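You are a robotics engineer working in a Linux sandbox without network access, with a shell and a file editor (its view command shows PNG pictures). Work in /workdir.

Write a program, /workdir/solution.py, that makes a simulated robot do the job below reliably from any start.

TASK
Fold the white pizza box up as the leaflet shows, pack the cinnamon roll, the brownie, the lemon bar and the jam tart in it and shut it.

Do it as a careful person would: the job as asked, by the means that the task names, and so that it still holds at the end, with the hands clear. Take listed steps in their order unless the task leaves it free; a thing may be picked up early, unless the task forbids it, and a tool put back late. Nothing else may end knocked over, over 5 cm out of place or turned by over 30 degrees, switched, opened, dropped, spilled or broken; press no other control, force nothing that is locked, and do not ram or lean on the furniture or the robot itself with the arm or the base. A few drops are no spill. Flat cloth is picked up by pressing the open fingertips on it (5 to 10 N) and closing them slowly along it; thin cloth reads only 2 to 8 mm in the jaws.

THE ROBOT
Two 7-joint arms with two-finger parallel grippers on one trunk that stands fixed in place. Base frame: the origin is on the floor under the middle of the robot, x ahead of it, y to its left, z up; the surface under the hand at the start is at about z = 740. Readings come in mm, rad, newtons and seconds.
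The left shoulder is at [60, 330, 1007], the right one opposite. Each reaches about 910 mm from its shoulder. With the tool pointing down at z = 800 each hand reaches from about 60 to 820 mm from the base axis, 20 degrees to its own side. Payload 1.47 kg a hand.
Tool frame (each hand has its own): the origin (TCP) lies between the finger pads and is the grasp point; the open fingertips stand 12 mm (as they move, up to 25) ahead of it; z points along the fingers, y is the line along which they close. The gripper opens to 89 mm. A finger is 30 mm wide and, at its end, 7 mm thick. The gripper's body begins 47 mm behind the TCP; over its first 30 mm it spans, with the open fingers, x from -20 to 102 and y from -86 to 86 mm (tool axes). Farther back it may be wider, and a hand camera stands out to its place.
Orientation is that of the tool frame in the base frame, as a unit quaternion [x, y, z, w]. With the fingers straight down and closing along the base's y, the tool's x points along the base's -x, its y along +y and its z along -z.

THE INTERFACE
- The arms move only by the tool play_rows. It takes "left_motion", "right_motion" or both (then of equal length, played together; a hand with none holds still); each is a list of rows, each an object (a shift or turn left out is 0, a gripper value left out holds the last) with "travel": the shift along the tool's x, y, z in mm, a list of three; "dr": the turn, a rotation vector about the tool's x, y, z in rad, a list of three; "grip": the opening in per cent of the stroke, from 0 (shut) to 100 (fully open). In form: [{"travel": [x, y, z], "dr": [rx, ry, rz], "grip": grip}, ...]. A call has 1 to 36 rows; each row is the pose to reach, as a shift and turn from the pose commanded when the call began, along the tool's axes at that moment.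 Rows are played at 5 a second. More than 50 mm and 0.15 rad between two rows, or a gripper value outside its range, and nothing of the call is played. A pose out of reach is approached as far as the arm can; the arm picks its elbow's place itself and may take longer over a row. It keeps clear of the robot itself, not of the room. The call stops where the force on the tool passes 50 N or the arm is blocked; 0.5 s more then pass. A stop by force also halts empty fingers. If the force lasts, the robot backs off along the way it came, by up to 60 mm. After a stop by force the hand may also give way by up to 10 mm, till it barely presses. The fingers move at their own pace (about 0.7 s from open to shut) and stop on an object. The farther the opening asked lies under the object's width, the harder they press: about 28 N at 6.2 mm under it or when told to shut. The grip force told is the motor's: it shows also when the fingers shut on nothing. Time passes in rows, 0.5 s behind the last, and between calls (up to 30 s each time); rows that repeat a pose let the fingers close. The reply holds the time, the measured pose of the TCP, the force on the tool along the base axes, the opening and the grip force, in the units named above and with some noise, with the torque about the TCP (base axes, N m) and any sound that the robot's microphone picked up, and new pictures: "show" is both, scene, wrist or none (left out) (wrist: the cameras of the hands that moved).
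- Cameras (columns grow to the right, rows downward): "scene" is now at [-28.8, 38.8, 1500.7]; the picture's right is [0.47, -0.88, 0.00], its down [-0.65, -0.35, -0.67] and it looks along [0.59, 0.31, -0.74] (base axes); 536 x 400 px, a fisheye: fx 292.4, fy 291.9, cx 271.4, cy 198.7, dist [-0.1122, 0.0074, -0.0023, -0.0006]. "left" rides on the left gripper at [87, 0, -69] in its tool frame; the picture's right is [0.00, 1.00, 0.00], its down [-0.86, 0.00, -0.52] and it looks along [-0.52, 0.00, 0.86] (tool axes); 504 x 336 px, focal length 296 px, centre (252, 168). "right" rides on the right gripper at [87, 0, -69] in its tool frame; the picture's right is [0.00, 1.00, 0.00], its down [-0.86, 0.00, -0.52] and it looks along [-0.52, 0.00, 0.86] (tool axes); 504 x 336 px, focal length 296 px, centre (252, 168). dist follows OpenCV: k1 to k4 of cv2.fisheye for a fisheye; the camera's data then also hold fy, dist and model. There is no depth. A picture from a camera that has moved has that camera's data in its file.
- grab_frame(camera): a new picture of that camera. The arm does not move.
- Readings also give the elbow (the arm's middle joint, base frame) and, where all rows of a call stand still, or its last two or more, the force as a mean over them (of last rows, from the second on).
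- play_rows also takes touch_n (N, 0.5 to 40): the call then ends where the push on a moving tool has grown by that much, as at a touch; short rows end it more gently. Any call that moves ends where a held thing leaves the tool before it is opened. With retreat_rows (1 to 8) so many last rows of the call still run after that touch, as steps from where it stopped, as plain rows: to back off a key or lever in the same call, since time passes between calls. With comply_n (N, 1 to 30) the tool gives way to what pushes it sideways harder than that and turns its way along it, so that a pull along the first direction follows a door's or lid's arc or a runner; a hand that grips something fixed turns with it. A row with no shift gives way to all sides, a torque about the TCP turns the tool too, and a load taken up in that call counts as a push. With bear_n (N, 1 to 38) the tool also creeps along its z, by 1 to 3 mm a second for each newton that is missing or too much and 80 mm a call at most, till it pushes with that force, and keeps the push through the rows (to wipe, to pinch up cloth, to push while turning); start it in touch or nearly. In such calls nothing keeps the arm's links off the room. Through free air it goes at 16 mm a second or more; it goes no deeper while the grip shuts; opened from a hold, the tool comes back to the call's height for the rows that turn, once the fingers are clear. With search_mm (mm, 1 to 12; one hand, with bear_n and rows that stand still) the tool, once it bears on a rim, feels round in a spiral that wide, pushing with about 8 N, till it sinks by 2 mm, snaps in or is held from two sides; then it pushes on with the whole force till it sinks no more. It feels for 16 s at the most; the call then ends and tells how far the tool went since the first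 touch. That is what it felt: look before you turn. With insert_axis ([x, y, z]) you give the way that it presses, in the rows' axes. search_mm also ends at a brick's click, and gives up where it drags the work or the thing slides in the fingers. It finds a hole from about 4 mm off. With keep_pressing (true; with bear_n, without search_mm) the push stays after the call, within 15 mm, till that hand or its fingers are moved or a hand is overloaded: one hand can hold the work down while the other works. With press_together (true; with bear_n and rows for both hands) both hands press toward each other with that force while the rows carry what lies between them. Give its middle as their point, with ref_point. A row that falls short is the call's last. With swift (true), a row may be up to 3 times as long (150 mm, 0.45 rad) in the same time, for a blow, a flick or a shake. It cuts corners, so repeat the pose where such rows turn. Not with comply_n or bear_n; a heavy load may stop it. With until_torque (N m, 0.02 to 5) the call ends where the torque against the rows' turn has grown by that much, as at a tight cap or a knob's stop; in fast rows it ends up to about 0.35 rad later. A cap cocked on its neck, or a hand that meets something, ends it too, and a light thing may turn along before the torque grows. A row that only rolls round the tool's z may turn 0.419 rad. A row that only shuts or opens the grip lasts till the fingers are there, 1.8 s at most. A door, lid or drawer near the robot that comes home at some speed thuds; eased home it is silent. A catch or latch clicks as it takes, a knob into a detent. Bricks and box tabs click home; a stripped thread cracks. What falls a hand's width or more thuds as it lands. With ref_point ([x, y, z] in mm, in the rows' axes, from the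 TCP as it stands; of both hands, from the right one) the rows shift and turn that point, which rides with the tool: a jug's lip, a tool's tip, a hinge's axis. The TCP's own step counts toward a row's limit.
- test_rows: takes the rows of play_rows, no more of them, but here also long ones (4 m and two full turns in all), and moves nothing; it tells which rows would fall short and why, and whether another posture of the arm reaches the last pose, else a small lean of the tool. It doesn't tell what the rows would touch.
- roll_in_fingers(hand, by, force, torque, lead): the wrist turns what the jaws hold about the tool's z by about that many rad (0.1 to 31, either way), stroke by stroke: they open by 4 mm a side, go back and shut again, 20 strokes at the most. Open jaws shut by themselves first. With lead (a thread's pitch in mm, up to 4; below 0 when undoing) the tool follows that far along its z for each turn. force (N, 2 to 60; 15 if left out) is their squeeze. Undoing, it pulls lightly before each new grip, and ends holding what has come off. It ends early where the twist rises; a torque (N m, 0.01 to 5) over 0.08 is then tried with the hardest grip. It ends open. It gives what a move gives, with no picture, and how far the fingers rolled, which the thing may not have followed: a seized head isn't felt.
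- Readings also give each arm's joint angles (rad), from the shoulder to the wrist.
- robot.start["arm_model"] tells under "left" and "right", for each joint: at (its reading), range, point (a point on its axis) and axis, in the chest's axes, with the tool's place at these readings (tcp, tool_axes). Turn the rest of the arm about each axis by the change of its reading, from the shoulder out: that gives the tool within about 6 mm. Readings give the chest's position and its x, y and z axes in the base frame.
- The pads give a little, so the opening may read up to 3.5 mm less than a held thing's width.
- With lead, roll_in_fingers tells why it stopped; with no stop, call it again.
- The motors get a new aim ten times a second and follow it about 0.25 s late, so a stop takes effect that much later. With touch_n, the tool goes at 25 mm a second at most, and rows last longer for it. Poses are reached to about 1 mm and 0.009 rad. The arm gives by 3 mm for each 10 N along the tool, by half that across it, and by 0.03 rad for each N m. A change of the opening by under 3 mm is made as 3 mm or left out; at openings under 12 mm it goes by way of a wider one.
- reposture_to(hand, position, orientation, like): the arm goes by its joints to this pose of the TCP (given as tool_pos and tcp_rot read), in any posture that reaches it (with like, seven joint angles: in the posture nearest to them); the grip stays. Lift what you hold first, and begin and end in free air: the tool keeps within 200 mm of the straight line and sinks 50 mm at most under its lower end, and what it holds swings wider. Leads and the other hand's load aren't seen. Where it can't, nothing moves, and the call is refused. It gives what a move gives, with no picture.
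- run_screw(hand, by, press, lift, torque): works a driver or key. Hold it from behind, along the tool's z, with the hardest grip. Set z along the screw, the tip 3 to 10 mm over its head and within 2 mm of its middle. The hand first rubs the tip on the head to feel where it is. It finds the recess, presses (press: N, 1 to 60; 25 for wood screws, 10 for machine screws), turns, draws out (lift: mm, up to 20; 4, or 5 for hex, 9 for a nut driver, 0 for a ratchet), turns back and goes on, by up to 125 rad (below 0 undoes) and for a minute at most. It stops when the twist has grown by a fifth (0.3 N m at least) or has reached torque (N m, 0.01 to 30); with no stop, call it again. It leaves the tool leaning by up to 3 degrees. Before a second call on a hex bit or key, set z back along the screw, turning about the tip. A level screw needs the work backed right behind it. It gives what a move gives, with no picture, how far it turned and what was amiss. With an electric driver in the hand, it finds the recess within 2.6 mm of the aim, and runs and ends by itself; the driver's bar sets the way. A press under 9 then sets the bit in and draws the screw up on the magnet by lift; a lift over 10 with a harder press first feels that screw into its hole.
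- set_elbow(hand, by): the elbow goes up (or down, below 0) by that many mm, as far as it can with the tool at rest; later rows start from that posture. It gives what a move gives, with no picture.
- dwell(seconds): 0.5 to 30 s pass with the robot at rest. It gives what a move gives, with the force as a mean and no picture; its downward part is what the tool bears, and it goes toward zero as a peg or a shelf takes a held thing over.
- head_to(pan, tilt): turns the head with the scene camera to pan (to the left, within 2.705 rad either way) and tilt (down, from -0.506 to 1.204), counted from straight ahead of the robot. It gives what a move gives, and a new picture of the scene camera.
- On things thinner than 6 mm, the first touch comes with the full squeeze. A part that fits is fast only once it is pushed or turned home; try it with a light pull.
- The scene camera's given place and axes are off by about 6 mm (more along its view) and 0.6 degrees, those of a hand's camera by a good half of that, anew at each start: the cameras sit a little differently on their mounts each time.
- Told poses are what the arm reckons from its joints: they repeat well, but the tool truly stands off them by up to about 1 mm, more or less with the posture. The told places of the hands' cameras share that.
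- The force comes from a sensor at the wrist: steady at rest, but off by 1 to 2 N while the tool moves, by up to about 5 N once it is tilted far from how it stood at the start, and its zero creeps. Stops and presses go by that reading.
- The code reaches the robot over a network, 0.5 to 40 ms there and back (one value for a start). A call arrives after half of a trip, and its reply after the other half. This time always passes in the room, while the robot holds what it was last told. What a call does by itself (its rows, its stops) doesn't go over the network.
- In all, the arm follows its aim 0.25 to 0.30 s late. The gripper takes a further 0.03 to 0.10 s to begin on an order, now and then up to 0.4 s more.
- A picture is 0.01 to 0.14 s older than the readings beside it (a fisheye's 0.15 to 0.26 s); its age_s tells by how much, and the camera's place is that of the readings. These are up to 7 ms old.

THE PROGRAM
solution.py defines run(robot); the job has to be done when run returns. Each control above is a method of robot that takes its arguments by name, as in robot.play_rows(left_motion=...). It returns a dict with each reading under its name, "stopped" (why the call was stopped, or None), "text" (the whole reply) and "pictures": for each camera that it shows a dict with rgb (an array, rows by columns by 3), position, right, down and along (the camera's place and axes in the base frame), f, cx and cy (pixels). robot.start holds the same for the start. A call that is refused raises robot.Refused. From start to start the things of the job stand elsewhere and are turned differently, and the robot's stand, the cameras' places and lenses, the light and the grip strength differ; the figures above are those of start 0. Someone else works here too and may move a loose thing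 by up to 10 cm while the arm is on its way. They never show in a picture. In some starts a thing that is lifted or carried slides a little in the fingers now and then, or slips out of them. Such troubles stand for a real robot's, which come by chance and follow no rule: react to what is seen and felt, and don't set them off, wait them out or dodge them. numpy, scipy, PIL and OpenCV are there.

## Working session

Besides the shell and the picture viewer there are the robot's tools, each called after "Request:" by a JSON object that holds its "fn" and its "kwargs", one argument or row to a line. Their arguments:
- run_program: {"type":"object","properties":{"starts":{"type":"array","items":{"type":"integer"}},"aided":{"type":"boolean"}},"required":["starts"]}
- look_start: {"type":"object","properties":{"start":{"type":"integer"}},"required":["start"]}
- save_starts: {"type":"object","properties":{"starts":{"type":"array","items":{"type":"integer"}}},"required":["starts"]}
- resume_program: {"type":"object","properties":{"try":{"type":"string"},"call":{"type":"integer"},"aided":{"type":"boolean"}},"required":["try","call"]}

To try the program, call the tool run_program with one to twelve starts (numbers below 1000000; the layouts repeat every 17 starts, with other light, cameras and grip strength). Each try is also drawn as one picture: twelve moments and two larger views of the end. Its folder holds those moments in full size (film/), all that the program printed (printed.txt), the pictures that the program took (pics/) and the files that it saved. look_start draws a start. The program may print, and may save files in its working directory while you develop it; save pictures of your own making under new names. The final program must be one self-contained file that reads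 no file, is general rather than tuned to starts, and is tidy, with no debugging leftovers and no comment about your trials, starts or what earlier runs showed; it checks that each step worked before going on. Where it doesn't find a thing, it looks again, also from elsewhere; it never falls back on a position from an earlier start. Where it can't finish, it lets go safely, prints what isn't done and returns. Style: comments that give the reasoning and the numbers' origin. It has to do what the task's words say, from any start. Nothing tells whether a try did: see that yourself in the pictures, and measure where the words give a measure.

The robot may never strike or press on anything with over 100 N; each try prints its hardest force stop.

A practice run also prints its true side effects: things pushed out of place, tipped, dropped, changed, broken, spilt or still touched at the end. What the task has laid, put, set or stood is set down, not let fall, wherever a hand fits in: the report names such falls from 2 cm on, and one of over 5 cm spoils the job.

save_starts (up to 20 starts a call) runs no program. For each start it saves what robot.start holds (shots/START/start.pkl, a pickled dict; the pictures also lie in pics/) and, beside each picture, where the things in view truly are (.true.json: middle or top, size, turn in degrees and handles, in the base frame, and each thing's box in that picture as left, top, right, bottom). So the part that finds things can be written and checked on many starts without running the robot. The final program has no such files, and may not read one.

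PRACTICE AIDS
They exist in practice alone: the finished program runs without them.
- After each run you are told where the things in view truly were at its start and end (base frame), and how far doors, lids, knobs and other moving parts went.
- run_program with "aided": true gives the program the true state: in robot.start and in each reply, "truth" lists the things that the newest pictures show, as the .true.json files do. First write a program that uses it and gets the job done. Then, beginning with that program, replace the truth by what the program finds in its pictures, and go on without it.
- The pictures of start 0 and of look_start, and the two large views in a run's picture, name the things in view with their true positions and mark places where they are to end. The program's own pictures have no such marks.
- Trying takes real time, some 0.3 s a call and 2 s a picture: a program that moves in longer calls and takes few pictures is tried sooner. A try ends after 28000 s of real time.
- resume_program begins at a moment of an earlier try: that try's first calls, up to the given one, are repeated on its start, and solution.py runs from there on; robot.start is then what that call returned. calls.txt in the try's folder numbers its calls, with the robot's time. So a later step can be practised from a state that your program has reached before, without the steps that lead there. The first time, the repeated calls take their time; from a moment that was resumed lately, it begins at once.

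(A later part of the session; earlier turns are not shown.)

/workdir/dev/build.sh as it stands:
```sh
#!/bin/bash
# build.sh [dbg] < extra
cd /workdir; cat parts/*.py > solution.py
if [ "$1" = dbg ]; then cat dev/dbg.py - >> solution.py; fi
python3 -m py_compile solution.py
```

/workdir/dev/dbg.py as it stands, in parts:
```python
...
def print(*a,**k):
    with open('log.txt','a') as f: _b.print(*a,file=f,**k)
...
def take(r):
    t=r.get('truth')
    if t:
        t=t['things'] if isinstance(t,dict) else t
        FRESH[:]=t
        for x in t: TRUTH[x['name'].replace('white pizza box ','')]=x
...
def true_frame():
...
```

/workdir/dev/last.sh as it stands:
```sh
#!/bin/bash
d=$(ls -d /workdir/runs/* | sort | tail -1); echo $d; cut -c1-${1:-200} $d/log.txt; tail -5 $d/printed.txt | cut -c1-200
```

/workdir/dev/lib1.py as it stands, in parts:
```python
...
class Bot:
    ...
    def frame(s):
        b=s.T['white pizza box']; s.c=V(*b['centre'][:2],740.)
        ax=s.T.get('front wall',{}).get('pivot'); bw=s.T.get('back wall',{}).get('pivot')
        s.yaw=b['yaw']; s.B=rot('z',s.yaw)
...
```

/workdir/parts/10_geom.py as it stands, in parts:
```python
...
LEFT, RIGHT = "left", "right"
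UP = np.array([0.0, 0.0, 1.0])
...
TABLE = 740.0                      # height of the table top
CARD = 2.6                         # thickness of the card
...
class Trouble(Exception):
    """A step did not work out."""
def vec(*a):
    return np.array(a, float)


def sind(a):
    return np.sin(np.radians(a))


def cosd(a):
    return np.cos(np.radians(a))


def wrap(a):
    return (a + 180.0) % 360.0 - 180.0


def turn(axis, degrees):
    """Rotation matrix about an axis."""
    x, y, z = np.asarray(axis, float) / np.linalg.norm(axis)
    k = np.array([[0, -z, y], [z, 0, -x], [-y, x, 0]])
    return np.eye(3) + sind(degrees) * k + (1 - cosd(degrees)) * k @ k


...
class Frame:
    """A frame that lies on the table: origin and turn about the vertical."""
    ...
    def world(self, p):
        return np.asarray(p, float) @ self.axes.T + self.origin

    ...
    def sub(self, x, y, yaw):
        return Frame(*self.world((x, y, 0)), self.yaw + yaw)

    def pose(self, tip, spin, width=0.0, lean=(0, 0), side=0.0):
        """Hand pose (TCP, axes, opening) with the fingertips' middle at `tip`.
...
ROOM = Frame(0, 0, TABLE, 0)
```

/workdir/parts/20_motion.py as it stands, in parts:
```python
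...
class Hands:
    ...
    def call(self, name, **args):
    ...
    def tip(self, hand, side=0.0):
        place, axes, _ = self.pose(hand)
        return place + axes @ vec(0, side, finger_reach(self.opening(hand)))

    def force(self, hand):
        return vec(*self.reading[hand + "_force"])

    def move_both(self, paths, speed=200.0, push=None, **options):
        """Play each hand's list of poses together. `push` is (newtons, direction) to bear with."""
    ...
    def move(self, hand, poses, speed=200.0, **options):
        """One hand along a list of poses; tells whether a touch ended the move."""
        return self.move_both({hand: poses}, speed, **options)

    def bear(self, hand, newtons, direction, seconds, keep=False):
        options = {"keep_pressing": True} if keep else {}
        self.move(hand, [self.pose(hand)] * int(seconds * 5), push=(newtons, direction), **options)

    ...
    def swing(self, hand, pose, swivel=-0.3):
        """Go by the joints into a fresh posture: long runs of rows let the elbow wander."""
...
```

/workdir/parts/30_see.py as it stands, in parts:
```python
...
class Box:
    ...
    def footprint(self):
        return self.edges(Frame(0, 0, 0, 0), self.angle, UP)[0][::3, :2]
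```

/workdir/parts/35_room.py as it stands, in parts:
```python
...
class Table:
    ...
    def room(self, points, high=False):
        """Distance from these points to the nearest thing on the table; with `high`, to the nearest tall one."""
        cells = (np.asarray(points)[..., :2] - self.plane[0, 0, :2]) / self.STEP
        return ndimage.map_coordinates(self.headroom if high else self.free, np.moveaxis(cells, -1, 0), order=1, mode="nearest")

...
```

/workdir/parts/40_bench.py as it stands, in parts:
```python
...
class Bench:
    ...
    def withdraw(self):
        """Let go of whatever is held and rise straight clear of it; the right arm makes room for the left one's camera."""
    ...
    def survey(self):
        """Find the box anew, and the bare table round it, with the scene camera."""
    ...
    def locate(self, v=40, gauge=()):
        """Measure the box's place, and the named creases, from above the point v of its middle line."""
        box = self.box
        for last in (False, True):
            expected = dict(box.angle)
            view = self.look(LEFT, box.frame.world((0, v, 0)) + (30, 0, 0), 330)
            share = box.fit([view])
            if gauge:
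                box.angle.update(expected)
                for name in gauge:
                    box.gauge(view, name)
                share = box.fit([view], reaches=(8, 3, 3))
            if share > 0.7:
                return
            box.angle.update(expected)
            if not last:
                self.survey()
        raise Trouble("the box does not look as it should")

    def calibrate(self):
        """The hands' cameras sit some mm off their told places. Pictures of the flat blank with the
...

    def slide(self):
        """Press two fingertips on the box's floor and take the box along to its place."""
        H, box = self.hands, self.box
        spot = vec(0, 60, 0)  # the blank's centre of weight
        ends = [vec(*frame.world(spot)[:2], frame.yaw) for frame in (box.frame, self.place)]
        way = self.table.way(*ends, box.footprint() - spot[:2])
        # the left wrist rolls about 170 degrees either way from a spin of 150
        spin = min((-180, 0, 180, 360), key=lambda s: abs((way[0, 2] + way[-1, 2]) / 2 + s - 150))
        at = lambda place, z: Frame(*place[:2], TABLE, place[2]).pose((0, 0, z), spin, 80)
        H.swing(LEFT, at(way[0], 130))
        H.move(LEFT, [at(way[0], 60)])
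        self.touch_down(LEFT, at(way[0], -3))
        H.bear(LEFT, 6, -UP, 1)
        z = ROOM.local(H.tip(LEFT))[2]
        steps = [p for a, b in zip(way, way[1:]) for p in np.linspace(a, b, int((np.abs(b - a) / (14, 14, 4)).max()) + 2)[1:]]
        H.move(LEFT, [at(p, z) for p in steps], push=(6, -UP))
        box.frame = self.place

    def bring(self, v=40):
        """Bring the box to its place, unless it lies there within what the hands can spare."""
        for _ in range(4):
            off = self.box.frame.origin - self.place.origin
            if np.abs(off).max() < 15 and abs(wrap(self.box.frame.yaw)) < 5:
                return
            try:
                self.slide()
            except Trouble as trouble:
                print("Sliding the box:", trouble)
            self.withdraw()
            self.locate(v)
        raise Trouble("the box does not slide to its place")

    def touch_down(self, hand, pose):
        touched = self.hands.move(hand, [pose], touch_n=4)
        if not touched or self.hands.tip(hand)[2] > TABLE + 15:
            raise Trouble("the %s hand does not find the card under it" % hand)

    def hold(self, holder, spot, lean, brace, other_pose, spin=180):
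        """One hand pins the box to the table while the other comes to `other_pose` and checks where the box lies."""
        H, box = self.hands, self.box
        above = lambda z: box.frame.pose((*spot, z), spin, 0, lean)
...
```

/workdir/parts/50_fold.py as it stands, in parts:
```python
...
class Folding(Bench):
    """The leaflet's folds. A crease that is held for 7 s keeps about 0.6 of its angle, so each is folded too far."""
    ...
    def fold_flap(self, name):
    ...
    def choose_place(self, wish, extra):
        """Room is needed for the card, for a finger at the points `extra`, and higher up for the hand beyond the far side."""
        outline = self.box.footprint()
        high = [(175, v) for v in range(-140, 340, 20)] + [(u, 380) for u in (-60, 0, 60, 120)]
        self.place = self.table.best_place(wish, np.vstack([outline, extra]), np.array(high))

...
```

Request:
{"fn": "run_program", "kwargs": {
  "starts": [0,4,7,15],
  "aided": true
}}

```text
start 0: the program crashed; ended at 38 s after 31 calls; force stops 0; side effects: none; picture: runs/039_start0/film.png
truly, at the start (base frame, mm): white pizza box middle [463.0, 300.0, 741.0], turned -23.0 degrees; cinnamon roll middle [432.0, -30.0, 758.0], turned -29.0 degrees; white pizza box inside top [464.0, 302.0, 743.0], turned -23.0 degrees; brownie middle [454.0, -140.0, 755.0], turned -24.0 degrees; lemon bar middle [390.0, -105.0, 755.0], turned -33.0 degrees; jam tart middle [495.0, -64.0, 754.0], turned -29.0 degrees; baking tin middle [443.0, -85.0, 744.0], turned -29.0 degrees; white pizza box front wall middle [421.0, 199.0, 741.0], turned to -0.0 degrees (shut 90.0, open 0.0); white pizza box inner wall middle [400.0, 149.0, 741.0], turned to 0.0 degrees (shut 90.0,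 open 0.0); white pizza box wall top middle [410.0, 174.0, 741.0], turned to -0.0 degrees (shut 90.0, open 0.0); white pizza box left front ear middle [323.0, 237.0, 741.0], turned to -0.0 degrees (shut 90.0, open 0.0); white pizza box right front ear middle [517.0, 156.0, 741.0], turned to -0.0 degrees (shut 90.0, open 0.0); white pizza box left side middle [366.0, 341.0, 741.0], turned to 0.0 degrees (shut 90.0, open 0.0); leaflet middle [748.0, 79.0, 873.0], turned -87.0 degrees; white pizza box right side middle [560.0, 260.0, 741.0], turned to 0.0 degrees (shut 90.0, open 0.0); white pizza box back wall middle [505.0, 402.0, 741.0], turned to -0.0 degrees (shut 90.0, open 0.0)
truly, at the end (base frame, mm): white pizza box middle [434.0, 281.0, 742.0], turned -17.0 degrees; cinnamon roll middle [432.0, -30.0, 758.0], turned -29.0 degrees; white pizza box inside top [435.0, 283.0, 743.0], turned -17.0 degrees; brownie middle [454.0, -140.0, 755.0], turned -24.0 degrees; lemon bar middle [390.0, -105.0, 755.0], turned -33.0 degrees; jam tart middle [495.0, -64.0, 754.0], turned -29.0 degrees; white pizza box left side middle [334.0, 312.0, 742.0], turned to 0.0 degrees (shut 90.0, open 0.0); white pizza box back wall middle [467.0, 386.0, 742.0], turned to 0.0 degrees (shut 90.0, open 0.0); white pizza box left back ear middle [366.0, 417.0, 742.0], turned to 0.0 degrees (shut 90.0, open 0.0); white pizza box right side middle [535.0, 250.0, 742.0], turned to 0.0 degrees (shut 90.0, open 0.0); white pizza box front wall middle [401.0, 176.0, 742.0], turned to 0.0 degrees (shut 90.0, open 0.0); white pizza box right back ear middle [567.0, 355.0, 742.0], turned to 0.0 degrees (shut 90.0, open 0.0); white pizza box left front ear middle [300.0, 205.0, 742.0], turned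 to 0.0 degrees (shut 90.0, open 0.0); white pizza box wall top middle [393.0, 150.0, 742.0], turned to 0.0 degrees (shut 90.0, open 0.0); white pizza box lid middle [498.0, 487.0, 742.0], turned to -0.0 degrees (shut 90.0, open 0.0); white pizza box right front ear middle [501.0, 142.0, 742.0], turned to 0.0 degrees (shut 90.0, open 0.0)
truly, parts that move: white pizza box front wall turns from 90 (shut) to 0 (open) degrees: -0 at the start, -0 to -0 on the way, 0 at the end; white pizza box inner wall turns from 90 (shut) to 0 (open) degrees: 0 at the start, 0 to 0 on the way, 0 at the end; white pizza box wall top turns from 90 (shut) to 0 (open) degrees: -0 at the start, -0 to -0 on the way, 0 at the end; white pizza box left front ear turns from 90 (shut) to 0 (open) degrees: -0 at the start, -0 to -0 on the way, 0 at the end; white pizza box right front ear turns from 90 (shut) to 0 (open) degrees: -0 at the start, -0 to -0 on the way, 0 at the end; white pizza box left side turns from 90 (shut) to 0 (open) degrees: 0 at the start, 0 to 0 on the way, 0 at the end; white pizza box right side turns from 90 (shut) to 0 (open) degrees: 0 at the start, 0 to 0 on the way, 0 at the end; white pizza box back wall turns from 90 (shut) to 0 (open) degrees: -0 at the start, -0 to -0 on the way, 0 at the end
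Traceback (most recent call last):
  File "solution.py", line 1002, in run
    J.bring()
    ~~~~~~~^^
  File "solution.py", line 650, in bring
    self.locate(v)
    ~~~~~~~~~~~^^^
  File "solution.py", line 994, in g
    try: return f(self,*a,**k)
                ~^^^^^^^^^^^^^
  File "solution.py", line 599, in locate
    raise Trouble("the box does not look as it should")
<run_path>.Trouble: the box does not look as it should

start 4: the program crashed; ended at 53 s after 32 calls; force stops 0; side effects: none; picture: runs/039_start4/film.png
truly, at the start (base frame, mm): white pizza box middle [411.0, 188.0, 741.0], turned 171.0 degrees; cinnamon roll middle [561.0, -176.0, 758.0], turned 3.0 degrees; white pizza box inside top [411.0, 186.0, 743.0], turned 171.0 degrees; brownie middle [637.0, -258.0, 755.0], turned 8.0 degrees; lemon bar middle [566.0, -262.0, 755.0], turned -1.0 degrees; jam tart middle [633.0, -172.0, 754.0], turned 3.0 degrees; baking tin middle [599.0, -217.0, 744.0], turned 3.0 degrees; white pizza box back wall middle [394.0, 79.0, 741.0], turned to -0.0 degrees (shut 90.0, open 0.0); white pizza box left side middle [515.0, 171.0, 741.0], turned to 0.0 degrees (shut 90.0, open 0.0); white pizza box left back ear middle [498.0, 63.0, 741.0], turned to 0.0 degrees (shut 90.0, open 0.0); white pizza box right side middle [307.0, 204.0, 741.0], turned to -0.0 degrees (shut 90.0, open 0.0); white pizza box right back ear middle [290.0, 96.0, 741.0], turned to 0.0 degrees (shut 90.0, open 0.0); white pizza box front wall middle [429.0, 297.0, 741.0], turned to -0.0 degrees (shut 90.0, open 0.0); white pizza box lid middle [377.0, -25.0, 741.0], turned to -0.0 degrees (shut 90.0, open 0.0); white pizza box left lid wing middle [471.0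, -43.0, 741.0], turned to 0.0 degrees (shut 90.0, open 0.0); white pizza box left front ear middle [533.0, 282.0, 741.0], turned to -0.0 degrees (shut 90.0, open 0.0)
truly, at the end (base frame, mm): white pizza box middle [433.0, 248.0, 742.0], turned 169.0 degrees; cinnamon roll middle [561.0, -176.0, 758.0], turned 3.0 degrees; white pizza box inside top [433.0, 246.0, 743.0], turned 169.0 degrees; brownie middle [637.0, -258.0, 755.0], turned 8.0 degrees; lemon bar middle [566.0, -262.0, 755.0], turned -1.0 degrees; jam tart middle [633.0, -172.0, 754.0], turned 3.0 degrees; white pizza box back wall middle [413.0, 139.0, 741.0], turned to -0.0 degrees (shut 90.0, open 0.0); white pizza box right side middle [330.0, 268.0, 742.0], turned to 0.1 degrees (shut 90.0, open 0.0); white pizza box right back ear middle [310.0, 160.0, 742.0], turned to 0.0 degrees (shut 90.0, open 0.0); white pizza box left side middle [537.0, 228.0, 742.0], turned to 0.0 degrees (shut 90.0, open 0.0); white pizza box left back ear middle [516.0, 120.0, 742.0], turned to 0.0 degrees (shut 90.0, open 0.0); white pizza box front wall middle [454.0, 356.0, 742.0], turned to 0.0 degrees (shut 90.0, open 0.0); white pizza box right front ear middle [352.0, 378.0, 742.0], turned to 0.0 degrees (shut 90.0, open 0.0); white pizza box lid middle [393.0, 36.0, 741.0], turned to 0.0 degrees (shut 90.0, open 0.0); white pizza box wall top middle [459.0, 382.0, 742.0], turned to -0.0 degrees (shut 90.0, open 0.0); white pizza box right lid wing middle [299.0, 51.0, 742.0], turned to 0.0 degrees (shut 90.0, open 0.0)
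truly, parts that move: white pizza box back wall turns from 90 (shut) to 0 (open) degrees: -0 at the start, -0 to -0 on the way, -0 at the end; white pizza box left side turns from 90 (shut) to 0 (open) degrees: 0 at the start, 0 to 0 on the way, 0 at the end; white pizza box left back ear turns from 90 (shut) to 0 (open) degrees: 0 at the start, 0 to 0 on the way, 0 at the end; white pizza box right side turns from 90 (shut) to 0 (open) degrees: -0 at the start, -0 to 0.1 on the way, 0.1 at the end; white pizza box right back ear turns from 90 (shut) to 0 (open) degrees: 0 at the start, 0 to 0 on the way, 0 at the end; white pizza box front wall turns from 90 (shut) to 0 (open) degrees: -0 at the start, -0 to -0 on the way, 0 at the end; white pizza box lid turns from 90 (shut) to 0 (open) degrees: -0 at the start, -0 to -0 on the way, 0 at the end; white pizza box left lid wing turns from 90 (shut) to 0 (open) degrees: 0 at the start, 0 to 0 on the way, 0 at the end
Traceback (most recent call last):
  File "solution.py", line 1002, in run
    J.bring()
    ~~~~~~~^^
  File "solution.py", line 650, in bring
    self.locate(v)
    ~~~~~~~~~~~^^^
  File "solution.py", line 994, in g
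    try: return f(self,*a,**k)
                ~^^^^^^^^^^^^^
  File "solution.py", line 599, in locate
    raise Trouble("the box does not look as it should")
<run_path>.Trouble: the box does not look as it should

start 7: the program crashed; ended at 125 s after 98 calls; force stops 0; side effects: none; picture: runs/039_start7/film.png
truly, at the start (base frame, mm): white pizza box middle [512.0, 219.0, 741.0], turned 51.0 degrees; cinnamon roll middle [588.0, -63.0, 758.0], turned -18.0 degrees; white pizza box inside top [511.0, 220.0, 743.0], turned 51.0 degrees; brownie middle [630.0, -167.0, 755.0], turned -13.0 degrees; lemon bar middle [562.0, -145.0, 755.0], turned -22.0 degrees; jam tart middle [657.0, -85.0, 754.0], turned -18.0 degrees; white pizza box back wall middle [426.0, 288.0, 741.0], turned to -0.0 degrees (shut 90.0, open 0.0); white pizza box left back ear middle [361.0, 205.0, 741.0], turned to 0.0 degrees (shut 90.0, open 0.0); white pizza box left side middle [447.0, 137.0, 741.0], turned to 0.0 degrees (shut 90.0, open 0.0); white pizza box right back ear middle [492.0, 369.0, 741.0], turned to 0.0 degrees (shut 90.0, open 0.0); white pizza box right side middle [578.0, 301.0, 741.0], turned to -0.0 degrees (shut 90.0, open 0.0); white pizza box lid middle [344.0, 353.0, 741.0], turned to -0.0 degrees (shut 90.0, open 0.0); baking tin middle [609.0, -115.0, 744.0], turned -18.0 degrees; white pizza box left lid wing middle [282.0, 281.0, 741.0], turned to 0.0 degrees (shut 90.0, open 0.0); white pizza box right lid wing middle [401.0, 429.0, 741.0], turned to 0.0 degrees (shut 90.0, open 0.0); white pizza box front wall middle [599.0, 150.0, 741.0], turned to -0.0 degrees (shut 90.0, open 0.0)
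truly, at the end (base frame, mm): white pizza box middle [521.0, 219.0, 741.0], turned 49.0 degrees; cinnamon roll middle [588.0, -63.0, 758.0], turned -18.0 degrees; white pizza box inside top [520.0, 220.0, 743.0], turned 49.0 degrees; brownie middle [630.0, -167.0, 755.0], turned -13.0 degrees; lemon bar middle [562.0, -145.0, 755.0], turned -22.0 degrees; jam tart middle [657.0, -85.0, 754.0], turned -18.0 degrees; white pizza box back wall middle [438.0, 292.0, 742.0], turned to 0.0 degrees (shut 90.0, open 0.0); white pizza box left back ear middle [369.0, 213.0, 742.0], turned to 0.0 degrees (shut 90.0, open 0.0); white pizza box left side middle [451.0, 140.0, 742.0], turned to 0.0 degrees (shut 90.0, open 0.0); white pizza box right back ear middle [508.0, 371.0, 742.0], turned to 0.0 degrees (shut 90.0, open 0.0); white pizza box right side middle [590.0, 298.0, 742.0], turned to 0.0 degrees (shut 90.0, open 0.0); white pizza box lid middle [359.0, 361.0, 742.0], turned to -0.0 degrees (shut 90.0, open 0.0); white pizza box front wall middle [604.0, 146.0, 742.0], turned to 0.0 degrees (shut 90.0, open 0.0); white pizza box left lid wing middle [294.0, 292.0, 742.0], turned to 0.0 degrees (shut 90.0, open 0.0); white pizza box left front ear middle [536.0, 66.0, 742.0], turned to 0.0 degrees (shut 90.0, open 0.0); white pizza box right lid wing middle [420.0, 435.0, 742.0], turned to 0.0 degrees (shut 90.0, open 0.0)
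truly, parts that move: white pizza box back wall turns from 90 (shut) to 0 (open) degrees: -0 at the start, -0 to -0 on the way, 0 at the end; white pizza box left back ear turns from 90 (shut) to 0 (open) degrees: 0 at the start, 0 to 0 on the way, 0 at the end; white pizza box left side turns from 90 (shut) to 0 (open) degrees: 0 at the start, 0 to 0 on the way, 0 at the end; white pizza box right back ear turns from 90 (shut) to 0 (open) degrees: 0 at the start, 0 to 0 on the way, 0 at the end; white pizza box right side turns from 90 (shut) to 0 (open) degrees: -0 at the start, -0 to -0 on the way, 0 at the end; white pizza box lid turns from 90 (shut) to 0 (open) degrees: -0 at the start, -0 to -0 on the way, -0 at the end; white pizza box left lid wing turns from 90 (shut) to 0 (open) degrees: 0 at the start, 0 to 0 on the way, 0 at the end; white pizza box right lid wing turns from 90 (shut) to 0 (open) degrees: 0 at the start, 0 to 0 on the way, 0 at the end
Traceback (most recent call last):
  File "solution.py", line 1002, in run
    J.bring()
    ~~~~~~~^^
  File "solution.py", line 651, in bring
    raise Trouble("the box does not slide to its place")
<run_path>.Trouble: the box does not slide to its place

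start 15: the program crashed; ended at 116 s after 99 calls; force stops 0; side effects: none; picture: runs/039_start15/film.png
truly, at the start (base frame, mm): white pizza box middle [462.0, 350.0, 741.0], turned -41.0 degrees; cinnamon roll middle [586.0, -79.0, 758.0], turned 125.0 degrees; white pizza box inside top [463.0, 351.0, 743.0], turned -41.0 degrees; brownie middle [616.0, 30.0, 755.0], turned 130.0 degrees; lemon bar middle [657.0, -29.0, 755.0], turned 121.0 degrees; jam tart middle [545.0, -20.0, 754.0], turned 125.0 degrees; baking tin middle [601.0, -25.0, 744.0], turned 125.0 degrees; white pizza box front wall middle [391.0, 266.0, 741.0], turned to -0.0 degrees (shut 90.0, open 0.0); white pizza box wall top middle [373.0, 246.0, 741.0], turned to -0.0 degrees (shut 90.0, open 0.0); white pizza box right side middle [542.0, 282.0, 741.0], turned to 0.0 degrees (shut 90.0, open 0.0); white pizza box right front ear middle [469.0, 196.0, 741.0], turned to -0.0 degrees (shut 90.0, open 0.0); white pizza box inner wall middle [356.0, 226.0, 741.0], turned to 0.0 degrees (shut 90.0, open 0.0); white pizza box left side middle [383.0, 419.0, 741.0], turned to 0.0 degrees (shut 90.0, open 0.0); white pizza box left front ear middle [309.0, 333.0, 741.0], turned to -0.0 degrees (shut 90.0, open 0.0); white pizza box back wall middle [534.0, 434.0, 741.0], turned to -0.0 degrees (shut 90.0, open 0.0); white pizza box right back ear middle [613.0, 365.0, 741.0], turned to 0.0 degrees (shut 90.0, open 0.0)
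truly, at the end (base frame, mm): white pizza box middle [403.0, 223.0, 742.0], turned -19.0 degrees; cinnamon roll middle [586.0, -79.0, 758.0], turned 125.0 degrees; white pizza box inside top [403.0, 225.0, 743.0], turned -19.0 degrees; brownie middle [616.0, 30.0, 755.0], turned 130.0 degrees; lemon bar middle [657.0, -29.0, 755.0], turned 121.0 degrees; jam tart middle [545.0, -20.0, 754.0], turned 125.0 degrees; white pizza box back wall middle [439.0, 327.0, 741.0], turned to -0.0 degrees (shut 90.0, open 0.0); white pizza box left side middle [303.0, 257.0, 742.0], turned to 0.0 degrees (shut 90.0, open 0.0); white pizza box left back ear middle [339.0, 361.0, 742.0], turned to 0.0 degrees (shut 90.0, open 0.0); white pizza box right side middle [502.0, 189.0, 742.0], turned to 0.0 degrees (shut 90.0, open 0.0); white pizza box front wall middle [366.0, 119.0, 742.0], turned to 0.0 degrees (shut 90.0, open 0.0); white pizza box right back ear middle [538.0, 292.0, 742.0], turned to 0.0 degrees (shut 90.0, open 0.0); white pizza box left front ear middle [266.0, 151.0, 742.0], turned to 0.0 degrees (shut 90.0, open 0.0); white pizza box wall top middle [358.0, 93.0, 742.0], turned to -0.0 degrees (shut 90.0, open 0.0); white pizza box lid middle [473.0, 427.0, 741.0], turned to 0.0 degrees (shut 90.0, open 0.0); white pizza box right front ear middle [465.0, 83.0, 742.0], turned to 0.0 degrees (shut 90.0, open 0.0)
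truly, parts that move: white pizza box front wall turns from 90 (shut) to 0 (open) degrees: -0 at the start, -0 to -0 on the way, 0 at the end; white pizza box wall top turns from 90 (shut) to 0 (open) degrees: -0 at the start, -0 to -0 on the way, -0 at the end; white pizza box right side turns from 90 (shut) to 0 (open) degrees: 0 at the start, 0 to 0 on the way, 0 at the end; white pizza box right front ear turns from 90 (shut) to 0 (open) degrees: -0 at the start, -0 to -0 on the way, 0 at the end; white pizza box inner wall turns from 90 (shut) to 0 (open) degrees: 0 at the start, 0 to 0 on the way, 0 at the end; white pizza box left side turns from 90 (shut) to 0 (open) degrees: 0 at the start, 0 to 0 on the way, 0 at the end; white pizza box left front ear turns from 90 (shut) to 0 (open) degrees: -0 at the start, -0 to -0 on the way, 0 at the end; white pizza box back wall turns from 90 (shut) to 0 (open) degrees: -0 at the start, -0 to -0 on the way, -0 at the end
Traceback (most recent call last):
  File "solution.py", line 1002, in run
    J.bring()
    ~~~~~~~^^
  File "solution.py", line 651, in bring
    raise Trouble("the box does not slide to its place")
<run_path>.Trouble: the box does not slide to its place
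```

```bash
cd /workdir; for s in 0 7; do cut -c1-150 runs/039_start$s/calls.log | grep -v "view\|look\|park" | head -32; done; grep -h "Slid" runs/039*/log.txt
```

```text
3 survey:570 t=8 gap 474 
4 survey:571 t=9 gap 474 
[4 t=9] survey q=1.00 [455.7 294.9] -22.9 err [-7.1 -5.3] -0.1 
[7 t=12] survey q=0.51 [463.7 300. ] -21.8 err [ 0.7 -0.2] 0.8 
[7 t=12] survey q=1.00 [460.9 300. ] -22.6 err [-2.1 -0.2] -0.0 
8 slide:630 t=15 gap 504 l tip [  0.   60.4 133.6] F [-0.1 -0.1  0.4] w 88.9 g 0 q [ 0.2 -0.  -0.3  2.3 -0.   0.8 -0.4] 
9 slide:631 t=16 gap 508 l tip [-0.5 59.7 59.2] F [ 0.2 -0.1 -0.1] w 79.6 g 0 
10 touch_down:654 t=19 gap 517 l tip [ 0.7 59.9  3.2] F [-0.1  0.1  1.3] w 79.6 g 0 STOP stopped in row 2 (left hand): the force on the tool changed 
11 slide:633 t=20 gap 517 l tip [ 0.6 60.   3. ] F [-1.7 -0.7  5.7] w 80.3 g 1 
12 slide:636 t=22 gap 496 l tip [-37.4   1.4   3.1] F [1.7 1.4 5.1] w 80.3 g 2 
13 withdraw:561 t=24 gap 502 l tip [-38.7   0.9 107.2] F [ 0.  -0.3  0.1] w 79.6 g 0 
[16 t=27] locate q=0.24 [429.4 275.4] -13.7 err [-4.6 -5.6] 3.6 
18 survey:570 t=30 gap 474 
19 survey:571 t=31 gap 474 
[19 t=31] survey q=1.00 [432.1 280.7] -17.3 err [-2.  -0.4] -0.1 
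[22 t=35] survey q=0.53 [433.3 275.1] -16.3 err [-0.7 -5.9] 1.0 
[22 t=35] survey q=1.00 [432.3 280.3] -17.1 err [-1.7 -0.7] 0.2 
[25 t=38] locate q=0.55 [433.  275.4] -16.5 err [-1.  -5.6] 0.8 
3 survey:570 t=8 gap 474 
4 survey:571 t=9 gap 474 
[4 t=9] survey q=0.95 [525.4 220.6] 51.7 err [13.2  1.8] 0.5 
[7 t=13] survey q=0.74 [512.3 218. ] 51.1 err [-0.1 -0.8] -0.3 
[7 t=13] survey q=0.96 [514.8 217.7] 51.2 err [ 2.4 -1.1] -0.2 
8 slide:630 t=15 gap 494 l tip [  0.5  60.  133. ] F [0.3 0.4 0.1] w 88.8 g 0 q [ 0.4 -0.1 -0.2  2.4 -0.   0.8  1.1] 
9 slide:631 t=16 gap 489 l tip [-0.3 59.4 60.1] F [0.2 0.2 0.1] w 80.0 g 0 
10 touch_down:654 t=19 gap 485 l tip [ 0.4 60.7  2.8] F [0.9 0.8 1.2] w 80.4 g 1 STOP stopped in row 2 (left hand): the force on the tool changed 
11 slide:633 t=21 gap 484 l tip [ 0.1 60.2  2.4] F [-0.2  1.8  5.6] w 81.3 g 3 
12 slide:636 t=22 gap 485 l tip [-3.2 58.3  2.4] F [-0.2  0.5  0.5] w 80.0 g 0 STOP stopped in row 4 (left hand): the held thing left the tool; 
13 slide:636 t=25 gap 489 l tip [-12.   51.3   2.5] F [ 0.8 -0.1  5.1] w 80.8 g 2 
14 withdraw:561 t=26 gap 489 l tip [-12.5  52.9 107.8] F [ 0.  -0.5  0. ] w 80.0 g 0 
[17 t=29] locate q=0.08 [467.8 193.3] 4.0 err [-46.2 -26.7] -46.6 
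19 survey:570 t=32 gap 476 
20 survey:571 t=34 gap 476 
[20 t=34] survey q=0.96 [516.4 218.6] 50.5 err [ 2.4 -1.4] -0.1 
[23 t=38] survey q=0.79 [514.4 218.5] 50.4 err [ 0.4 -1.5] -0.2 
[23 t=38] survey q=0.97 [515.3 218.2] 50.4 err [ 1.3 -1.8] -0.2 
[26 t=41] locate q=0.75 [513.7 218.9] 50.4 err [-0.3 -1.1] -0.1 
27 slide:630 t=42 gap 494 l tip [  0.3  59.4 133.4] F [ 0.2 -0.1  0.1] w 88.8 g 0 q [ 0.4 -0.1 -0.2  2.4 -0.   0.8  1.1] 
28 slide:631 t=44 gap 490 l tip [ 0.2 60.3 60.4] F [-0.2 -0.1  0.2] w 80.0 g 0 
29 touch_down:654 t=47 gap 484 l tip [ 0.7 60.6  2.2] F [-0.2 -0.1  1.2] w 80.0 g 0 STOP stopped in row 2 (left hand): the force on the tool changed 
30 slide:633 t=48 gap 484 l tip [ 0.1 60.3  2.2] F [0.5 0.7 6.3] w 80.8 g 2 
31 slide:636 t=51 gap 489 l tip [-14.7  50.1   2.4] F [0.2 0.4 4.6] w 80.8 g 2 
32 withdraw:561 t=53 gap 488 l tip [-15.   50.9 107.9] F [-0.  -0.1 -0.1] w 80.0 g 0 
[35 t=56] locate q=0.07 [470.4 194.2] 2.8 err [-46.  -25.4] -47.3 
37 survey:570 t=60 gap 474 
38 survey:571 t=61 gap 474 
[38 t=61] survey q=0.95 [517.6 218.3] 49.8 err [ 1.3 -1.5] -0.4 
[41 t=66] survey q=0.80 [516.6 218.4] 49.8 err [ 0.2 -1.2] -0.3 
[41 t=66] survey q=0.97 [517.3 218. ] 49.7 err [ 0.9 -1.6] -0.3 
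[44 t=69] locate q=0.76 [515.7 219.3] 49.8 err [-0.7 -0.3] -0.3 
```

```bash
cd /workdir; dev/build.sh dbg <<'E'
def run(robot):
    take(robot.start); J=Folding(robot); H=J.hands
    J.survey()
    def tf():
        H.call('grab_frame',camera='scene'); T=true_frame()
        if T is None: H.call('grab_frame',camera='left'); T=true_frame()
        return T
    def trial(tag,spot,N,steps,w=80,spin=180):
        B=tf(); S=B.sub(*spot,0)
        at=lambda p,z: Frame(*(S.origin+vec(p[0],p[1],0)),S.yaw+p[2]).pose((0,0,z),spin,w)
        H.swing(LEFT,at((0,0,0),100)); H.move(LEFT,[at((0,0,0),15)]); J.touch_down(LEFT,at((0,0,0),-3))
        H.bear(LEFT,N,-UP,2); z=H.tip(LEFT)[2]-740
        m0=np.array(H.reading['left_moment'])*1000
        H.move(LEFT,[at(p,z) for p in steps],push=(N,-UP))
        F=H.force(LEFT); m=np.array(H.reading['left_moment'])*1000
        H.move(LEFT,[H.pose(LEFT,100*UP)])
        C=tf(); S2=C.sub(*spot,0)
        print(tag,'asked',np.array(steps[-1]),'got',S2.origin[:2]-S.origin[:2],round(wrap(C.yaw-B.yaw),1),'F',F,'M0',m0,'M',m)
    line=lambda x,y,a,n: [vec(x,y,a)*t for t in np.linspace(0,1,n+1)[1:]]
    circ=lambda r,laps,a,n=8: [vec(r*(cosd(360*t*laps)-1),r*sind(360*t*laps),a*t) for t in np.linspace(0,1,n*laps+1)[1:]]
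    trial('shift6',(0,60),6,line(0,60,0,6))
    trial('shift20',(0,60),20,line(0,-60,0,6))
    trial('shift20 slow',(0,60),20,line(0,40,0,20))
    trial('turn20',(0,60),20,line(0,0,20,8))
    trial('circ20',(0,60),20,circ(20,2,-20))
    trial('backwall',(0,110),20,line(0,0,20,8))
    trial('backwall circ',(0,110),20,circ(20,2,-20))
    trial('ear',(-105,110),15,line(0,0,10,8),w=36,spin=180)
    trial('side+ear',(-105,85),15,line(0,0,-10,8),w=70,spin=180)
    trial('side circ',(-105,0),15,circ(20,2,10),w=80,spin=180)
E
```

```text
(no output)
```

Request:
{"fn": "run_program", "kwargs": {
  "starts": [2],
  "aided": true
}}

```text
start 2: the program ran to its end; ended at 127 s after 102 calls; force stops 0; side effects: none; picture: runs/040_start2/film.png
truly, at the start (base frame, mm): white pizza box middle [435.0, 121.0, 741.0], turned 8.0 degrees; cinnamon roll middle [687.0, -223.0, 758.0], turned -152.0 degrees; white pizza box inside top [434.0, 122.0, 743.0], turned 8.0 degrees; brownie middle [582.0, -182.0, 755.0], turned -147.0 degrees; lemon bar middle [646.0, -148.0, 755.0], turned -156.0 degrees; jam tart middle [623.0, -257.0, 754.0], turned -152.0 degrees; white pizza box front wall middle [450.0, 12.0, 741.0], turned to -0.0 degrees (shut 90.0, open 0.0); white pizza box right side middle [539.0, 135.0, 741.0], turned to 0.0 degrees (shut 90.0, open 0.0); white pizza box wall top middle [453.0, -15.0, 741.0], turned to -0.0 degrees (shut 90.0, open 0.0); white pizza box right front ear middle [554.0, 24.0, 741.0], turned to -0.0 degrees (shut 90.0, open 0.0); white pizza box left side middle [330.0, 106.0, 741.0], turned to 0.0 degrees (shut 90.0, open 0.0); white pizza box inner wall middle [457.0, -41.0, 741.0], turned to 0.0 degrees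 (shut 90.0, open 0.0); white pizza box left front ear middle [346.0, -5.0, 741.0], turned to -0.0 degrees (shut 90.0, open 0.0); white pizza box back wall middle [420.0, 230.0, 741.0], turned to -0.0 degrees (shut 90.0, open 0.0); white pizza box right back ear middle [524.0, 244.0, 741.0], turned to 0.0 degrees (shut 90.0, open 0.0); white pizza box left back ear middle [316.0, 215.0, 741.0], turned to 0.0 degrees (shut 90.0, open 0.0)
truly, at the end (base frame, mm): white pizza box middle [410.0, 140.0, 742.0], turned -9.0 degrees; cinnamon roll middle [687.0, -223.0, 758.0], turned -152.0 degrees; white pizza box inside top [410.0, 141.0, 743.0], turned -9.0 degrees; brownie middle [582.0, -182.0, 755.0], turned -147.0 degrees; lemon bar middle [646.0, -148.0, 755.0], turned -156.0 degrees; jam tart middle [623.0, -257.0, 754.0], turned -152.0 degrees; white pizza box left side middle [306.0, 157.0, 742.0], turned to -0.0 degrees (shut 90.0, open 0.0); white pizza box left back ear middle [325.0, 265.0, 742.0], turned to 0.3 degrees (shut 90.0, open 0.0); white pizza box left front ear middle [288.0, 46.0, 742.0], turned to 0.3 degrees (shut 90.0, open 0.0); white pizza box back wall middle [428.0, 248.0, 742.0], turned to -0.0 degrees (shut 90.0, open 0.0); white pizza box front wall middle [392.0, 31.0, 742.0], turned to 0.0 degrees (shut 90.0, open 0.0); white pizza box wall top middle [388.0, 4.0, 742.0], turned to -0.0 degrees (shut 90.0, open 0.0); white pizza box inner wall middle [384.0, -22.0, 742.0], turned to 0.0 degrees (shut 90.0, open 0.0); white pizza box right side middle [514.0, 123.0, 742.0], turned to 0.1 degrees (shut 90.0, open 0.0); white pizza box left lid wing middle [352.0, 371.0, 742.0], turned to 0.5 degrees (shut 90.0, open 0.0); white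 pizza box lid middle [445.0, 352.0, 741.0], turned to 0.0 degrees (shut 90.0, open 0.0)
truly, parts that move: white pizza box front wall turns from 90 (shut) to 0 (open) degrees: -0 at the start, -0 to 0.2 on the way, 0 at the end; white pizza box right side turns from 90 (shut) to 0 (open) degrees: 0 at the start, 0 to 0.1 on the way, 0.1 at the end; white pizza box wall top turns from 90 (shut) to 0 (open) degrees: -0 at the start, -0 to -0 on the way, -0 at the end; white pizza box right front ear turns from 90 (shut) to 0 (open) degrees: -0 at the start, -0 to -0 on the way, -0 at the end; white pizza box left side turns from 90 (shut) to 0 (open) degrees: 0 at the start, 0 to 0.1 on the way, -0 at the end; white pizza box inner wall turns from 90 (shut) to 0 (open) degrees: 0 at the start, 0 to 0 on the way, 0 at the end; white pizza box left front ear turns from 90 (shut) to 0 (open) degrees: -0 at the start, -0 to 0.3 on the way, 0.3 at the end; white pizza box back wall turns from 90 (shut) to 0 (open) degrees: -0 at the start, -0 to -0 on the way, -0 at the end
```

```bash
cd /workdir; dev/last.sh
```

```text
/workdir/runs/040_start2
[7 t=13] survey q=1.00 [437.  119.6] 7.9 err [ 2.4 -1.4] 0.2 
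   !! 13 trial:1013 stopped in row 3 (left hand): the held thing left the tool; the commanded pose is now the measured one
     13 trial:1013 t=23 gap 489 l tip [  5.7 122.   67. ] F [ 0.   0.3 -0.2] w 79.6 g 0 STOP stopped in row 3 (left hand): the held thing left the tool; 
shift6 asked [ 0. 60.  0.] got [ 3.2 34.8] 0.2 F [-0.4 -2.4  5.2] M0 [60. 90.  0.] M [-110.  -10.  -40.]
   !! 20 trial:1013 stopped in row 2 (left hand): the held thing left the tool; the commanded pose is now the measured one
     20 trial:1013 t=32 gap 420 l tip [-2.9 38.9 53.7] F [ 0.2  0.6 -0.6] w 79.6 g 0 STOP stopped in row 2 (left hand): the held thing left the tool; 
shift20 asked [  0. -60.   0.] got [  1.7 -47.4] -0.3 F [ 0.6  7.9 17.2] M0 [210. 160.  40.] M [630. 130. -40.]
   !! 27 trial:1013 stopped in row 2 (left hand): the held thing left the tool; the commanded pose is now the measured one
     27 trial:1013 t=45 gap 461 l tip [ 6.  88.4 47.8] F [-0.3  0.1 -0.6] w 80.0 g 0 STOP stopped in row 2 (left hand): the held thing left the tool; 
shift20 slow asked [ 0. 40.  0.] got [ 4.  28.7] -0.4 F [ 0.1 -8.  19.4] M0 [210. 210.  30.] M [-820.   50.  -50.]
   !! 34 trial:1013 stopped in row 2 (left hand): the held thing left the tool; the commanded pose is now the measured one
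     34 trial:1013 t=55 gap 451 l tip [ 8.5 76.2 50.8] F [0.4 0.  0. ] w 78.0 g 0 STOP stopped in row 2 (left hand): the held thing left the tool; 
turn20 asked [ 0.  0. 20.] got [-1.  -0.5] 0.4 F [ 0.   1.5 16.3] M0 [260. 210.  60.] M [ -40.   40. -230.]
   !! 40 trial:1011 stopped in row 9 (left hand): the held thing left the tool; the commanded pose is now the measured one
     40 trial:1011 t=65 gap 438 l tip [-3.4 59.8 -2.6] F [-1.  -1.8  4.6] w 82.3 g 2 STOP stopped in row 9 (left hand): the held thing left the tool; 
   !! 42 trial:1013 stopped in row 3 (left hand): the held thing left the tool; the commanded pose is now the measured one
     42 trial:1013 t=69 gap 453 l tip [ 7.5 78.  63.4] F [-0.1  0.1 -0.9] w 80.4 g 0 STOP stopped in row 3 (left hand): the held thing left the tool; 
circ20 asked [  0.  -0. -20.] got [3.4 4.3] -9.9 F [-0.9 -1.4  9.3] M0 [380. 210. -20.] M [-40.   0.  20.]
   !! 49 trial:1013 stopped in row 2 (left hand): the held thing left the tool; the commanded pose is now the measured one
     49 trial:1013 t=79 gap 488 l tip [ 21.2 129.4  47.6] F [ 0.   0.1 -0.1] w 78.5 g 0 STOP stopped in row 2 (left hand): the held thing left the tool; 
backwall asked [ 0.  0. 20.] got [ 0.  -0.8] 0.0 F [ 1.9  2.1 15.4] M0 [160. 110. -20.] M [ -40.   50. -160.]
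   !! 55 trial:1011 stopped in row 9 (left hand): the held thing left the tool; the commanded pose is now the measured one
     55 trial:1011 t=88 gap 481 l tip [ 15.5 116.5  -1.1] F [-1.6 -1.5  4.8] w 81.6 g 0 STOP stopped in row 9 (left hand): the held thing left the tool; 
   !! 57 trial:1013 stopped in row 3 (left hand): the held thing left the tool; the commanded pose is now the measured one
     57 trial:1013 t=92 gap 491 l tip [ 21.4 130.3  59.4] F [ 0.   0.1 -0.3] w 79.6 g 0 STOP stopped in row 3 (left hand): the held thing left the tool; 
backwall circ asked [  0.  -0. -20.] got [0.3 0.5] -11.0 F [ 0.  -1.4  6.5] M0 [180. 100.  10.] M [ 0. 30. 10.]
   !! 64 trial:1013 stopped in row 3 (left hand): the held thing left the tool; the commanded pose is now the measured one
     64 trial:1013 t=103 gap 518 l tip [-78.3 167.1  71.9] F [-0.3  0.1  0. ] w 35.5 g 0 STOP stopped in row 3 (left hand): the held thing left the tool; 
ear asked [ 0.  0. 10.] got [ 0.4 -0.7] 0.6 F [ 2.1  1.  12.9] M0 [-50. 120.   0.] M [  40.   80. -200.]
   !! 71 trial:1013 stopped in row 3 (left hand): the held thing left the tool; the commanded pose is now the measured one
     71 trial:1013 t=113 gap 499 l tip [-86.4 143.2  69.6] F [ 0.   0.2 -0.6] w 69.1 g 0 STOP stopped in row 3 (left hand): the held thing left the tool; 
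side+ear asked [  0.   0. -10.] got [-0.1  1. ] -1.5 F [ 0.2 -1.  15.3] M0 [-30. 120. -10.] M [-140.   80.  290.]
   !! 77 trial:1011 stopped in row 11 (left hand): the held thing left the tool; the commanded pose is now the measured one
     77 trial:1011 t=123 gap 436 l tip [-118.5   74.5    3.3] F [ 0.1 -0.1  2.3] w 80.4 g 1 STOP stopped in row 11 (left hand): the held thing left the tool;
   !! 79 trial:1013 stopped in row 3 (left hand): the held thing left the tool; the commanded pose is now the measured one
     79 trial:1013 t=126 gap 430 l tip [-118.4   65.5   65.9] F [-0.2  0.2 -0.1] w 80.0 g 0 STOP stopped in row 3 (left hand): the held thing left the tool; 
side circ asked [ 0. -0. 10.] got [ -5.4 -11.2] 4.9 F [-2.5 -2.2  7.8] M0 [160.  20.  50.] M [-230.   80. -100.]
```

```bash
cd /workdir; python3 - <<'E'
s=open('parts/40_bench.py').read()
a=s.index('    def slide(self):'); b=s.index('    def bring(self')
s=s[:a]+'''    def slide(self):
        """Both hands press on flat panels and take the box toward its place, as far as one such hold serves.
        A single hand would do for a shift, but its fingertips slip in a turn."""
        H, box = self.hands, self.box
        middle = vec(0, 60, 0)  # the blank's centre of weight
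        ends = [vec(*frame.world(middle)[:2], frame.yaw) for frame in (box.frame, self.place)]
        way = self.table.way(*ends, box.footprint() - middle[:2])
        steps = [way[0]] + [p for a, b in zip(way, way[1:])
                            for p in np.linspace(a, b, int((np.abs(b - a) / (12, 12, 4)).max()) + 2)[1:]]
        frames = [Frame(x, y, TABLE, yaw).sub(*-middle[:2], 0) for x, y, yaw in steps]
        tracks = np.array([frame.world(box.flat_spots()) for frame in frames]).swapaxes(0, 1)

        def merit(pair):
            # both hands over the table, in reach with the fingers down, and on their own sides of each other
            left, right = pair
            good = (left[:, 1] - right[:, 1] > 150) & (np.linalg.norm(left - right, axis=1) > 195)
            for hand, track in zip((LEFT, RIGHT), pair):
                reach = np.linalg.norm((track - H.arm[hand].points[0])[:, :2], axis=1)
                good &= (track[:, 0] > self.table.edge + 30) & (reach < 690) & (reach > 230) & (self.table.room(track, True) > 70)
            return np.cumprod(good).sum(), np.linalg.norm(left[0] - right[0])

        pair = max(((left, right) for left in tracks for right in tracks), key=merit)
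        count = merit(pair)[0]
        if count < 2:
            raise Trouble("there is no hold for both hands")
        paths = {}
        for hand, track in zip((LEFT, RIGHT), pair):
            at = lambda point, z: ROOM.pose((*point[:2], z), 180)
            H.swing(hand, at(track[0], 130))
            H.move(hand, [at(track[0], 100), at(track[0], 60)])
            self.touch_down(hand, at(track[0], -3))
            # the arms trail their aim by some 6 mm under this drag
            last = track[count - 1] - track[count - 2]
            paths[hand] = [at(p, CARD) for p in [*track[1:count], track[count - 1] + 6 * last / (np.linalg.norm(last) + 0.5)]]
        H.move_both({hand: [H.pose(hand)] * 8 for hand in paths}, push=(14, -UP))
        H.aim = {hand: ROOM.pose((*track[0, :2], CARD), 180) for hand, track in zip((LEFT, RIGHT), pair)}
        H.move_both(paths, push=(14, -UP))
        box.frame = frames[count - 1]
        H.move_both({hand: [H.pose(hand, 110 * UP)] for hand in paths})

'''+s[b:]
s=s.replace("        for _ in range(4):\n            off =","        for _ in range(8):\n            off =")
s=s.replace('''            if share > 0.7:
                return
            box.angle''','''            if share > (0.7 if self.mount[LEFT].any() else 0.35):
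                return
            box.angle''')
s=s.replace('''            self.withdraw()
            self.locate(v)
''','''            self.withdraw()
            if self.mount[LEFT].any():
                self.locate(v)
            else:
                self.survey()
''').replace("if share > (0.7 if self.mount[LEFT].any() else 0.35):","if share > 0.7:")
open('parts/40_bench.py','w').write(s)
s=open('parts/30_see.py').read()
s+='''
    def flat_spots(self):
        """The middles of the panels that lie on the table with room above them."""
        flat = lambda name: name is None or not self.angle[name] and flat(self.PANELS[name][0])
        return np.array([(*(np.min(outline, 0) + np.max(outline, 0)) / 2, 0) for name, (*_, outline) in self.PANELS.items()
                         if flat(name) and name not in ("front wall", "wall top", "back wall")])
'''
open('parts/30_see.py','w').write(s)
E
dev/build.sh dbg <<'E'
def run(robot):
  try:
    take(robot.start); J=Folding(robot)
    J.survey()
    J.choose_place((430, 180), [(-20, -210), (20, -210)]); print('place',J.place.origin,'edge',J.table.edge)
    J.bring()
    J.calibrate(); print(J.mount)
    J.fold_flap("near side")
  except Trouble as e: print('TROUBLE',e)
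E
```

```text
(no output)
```

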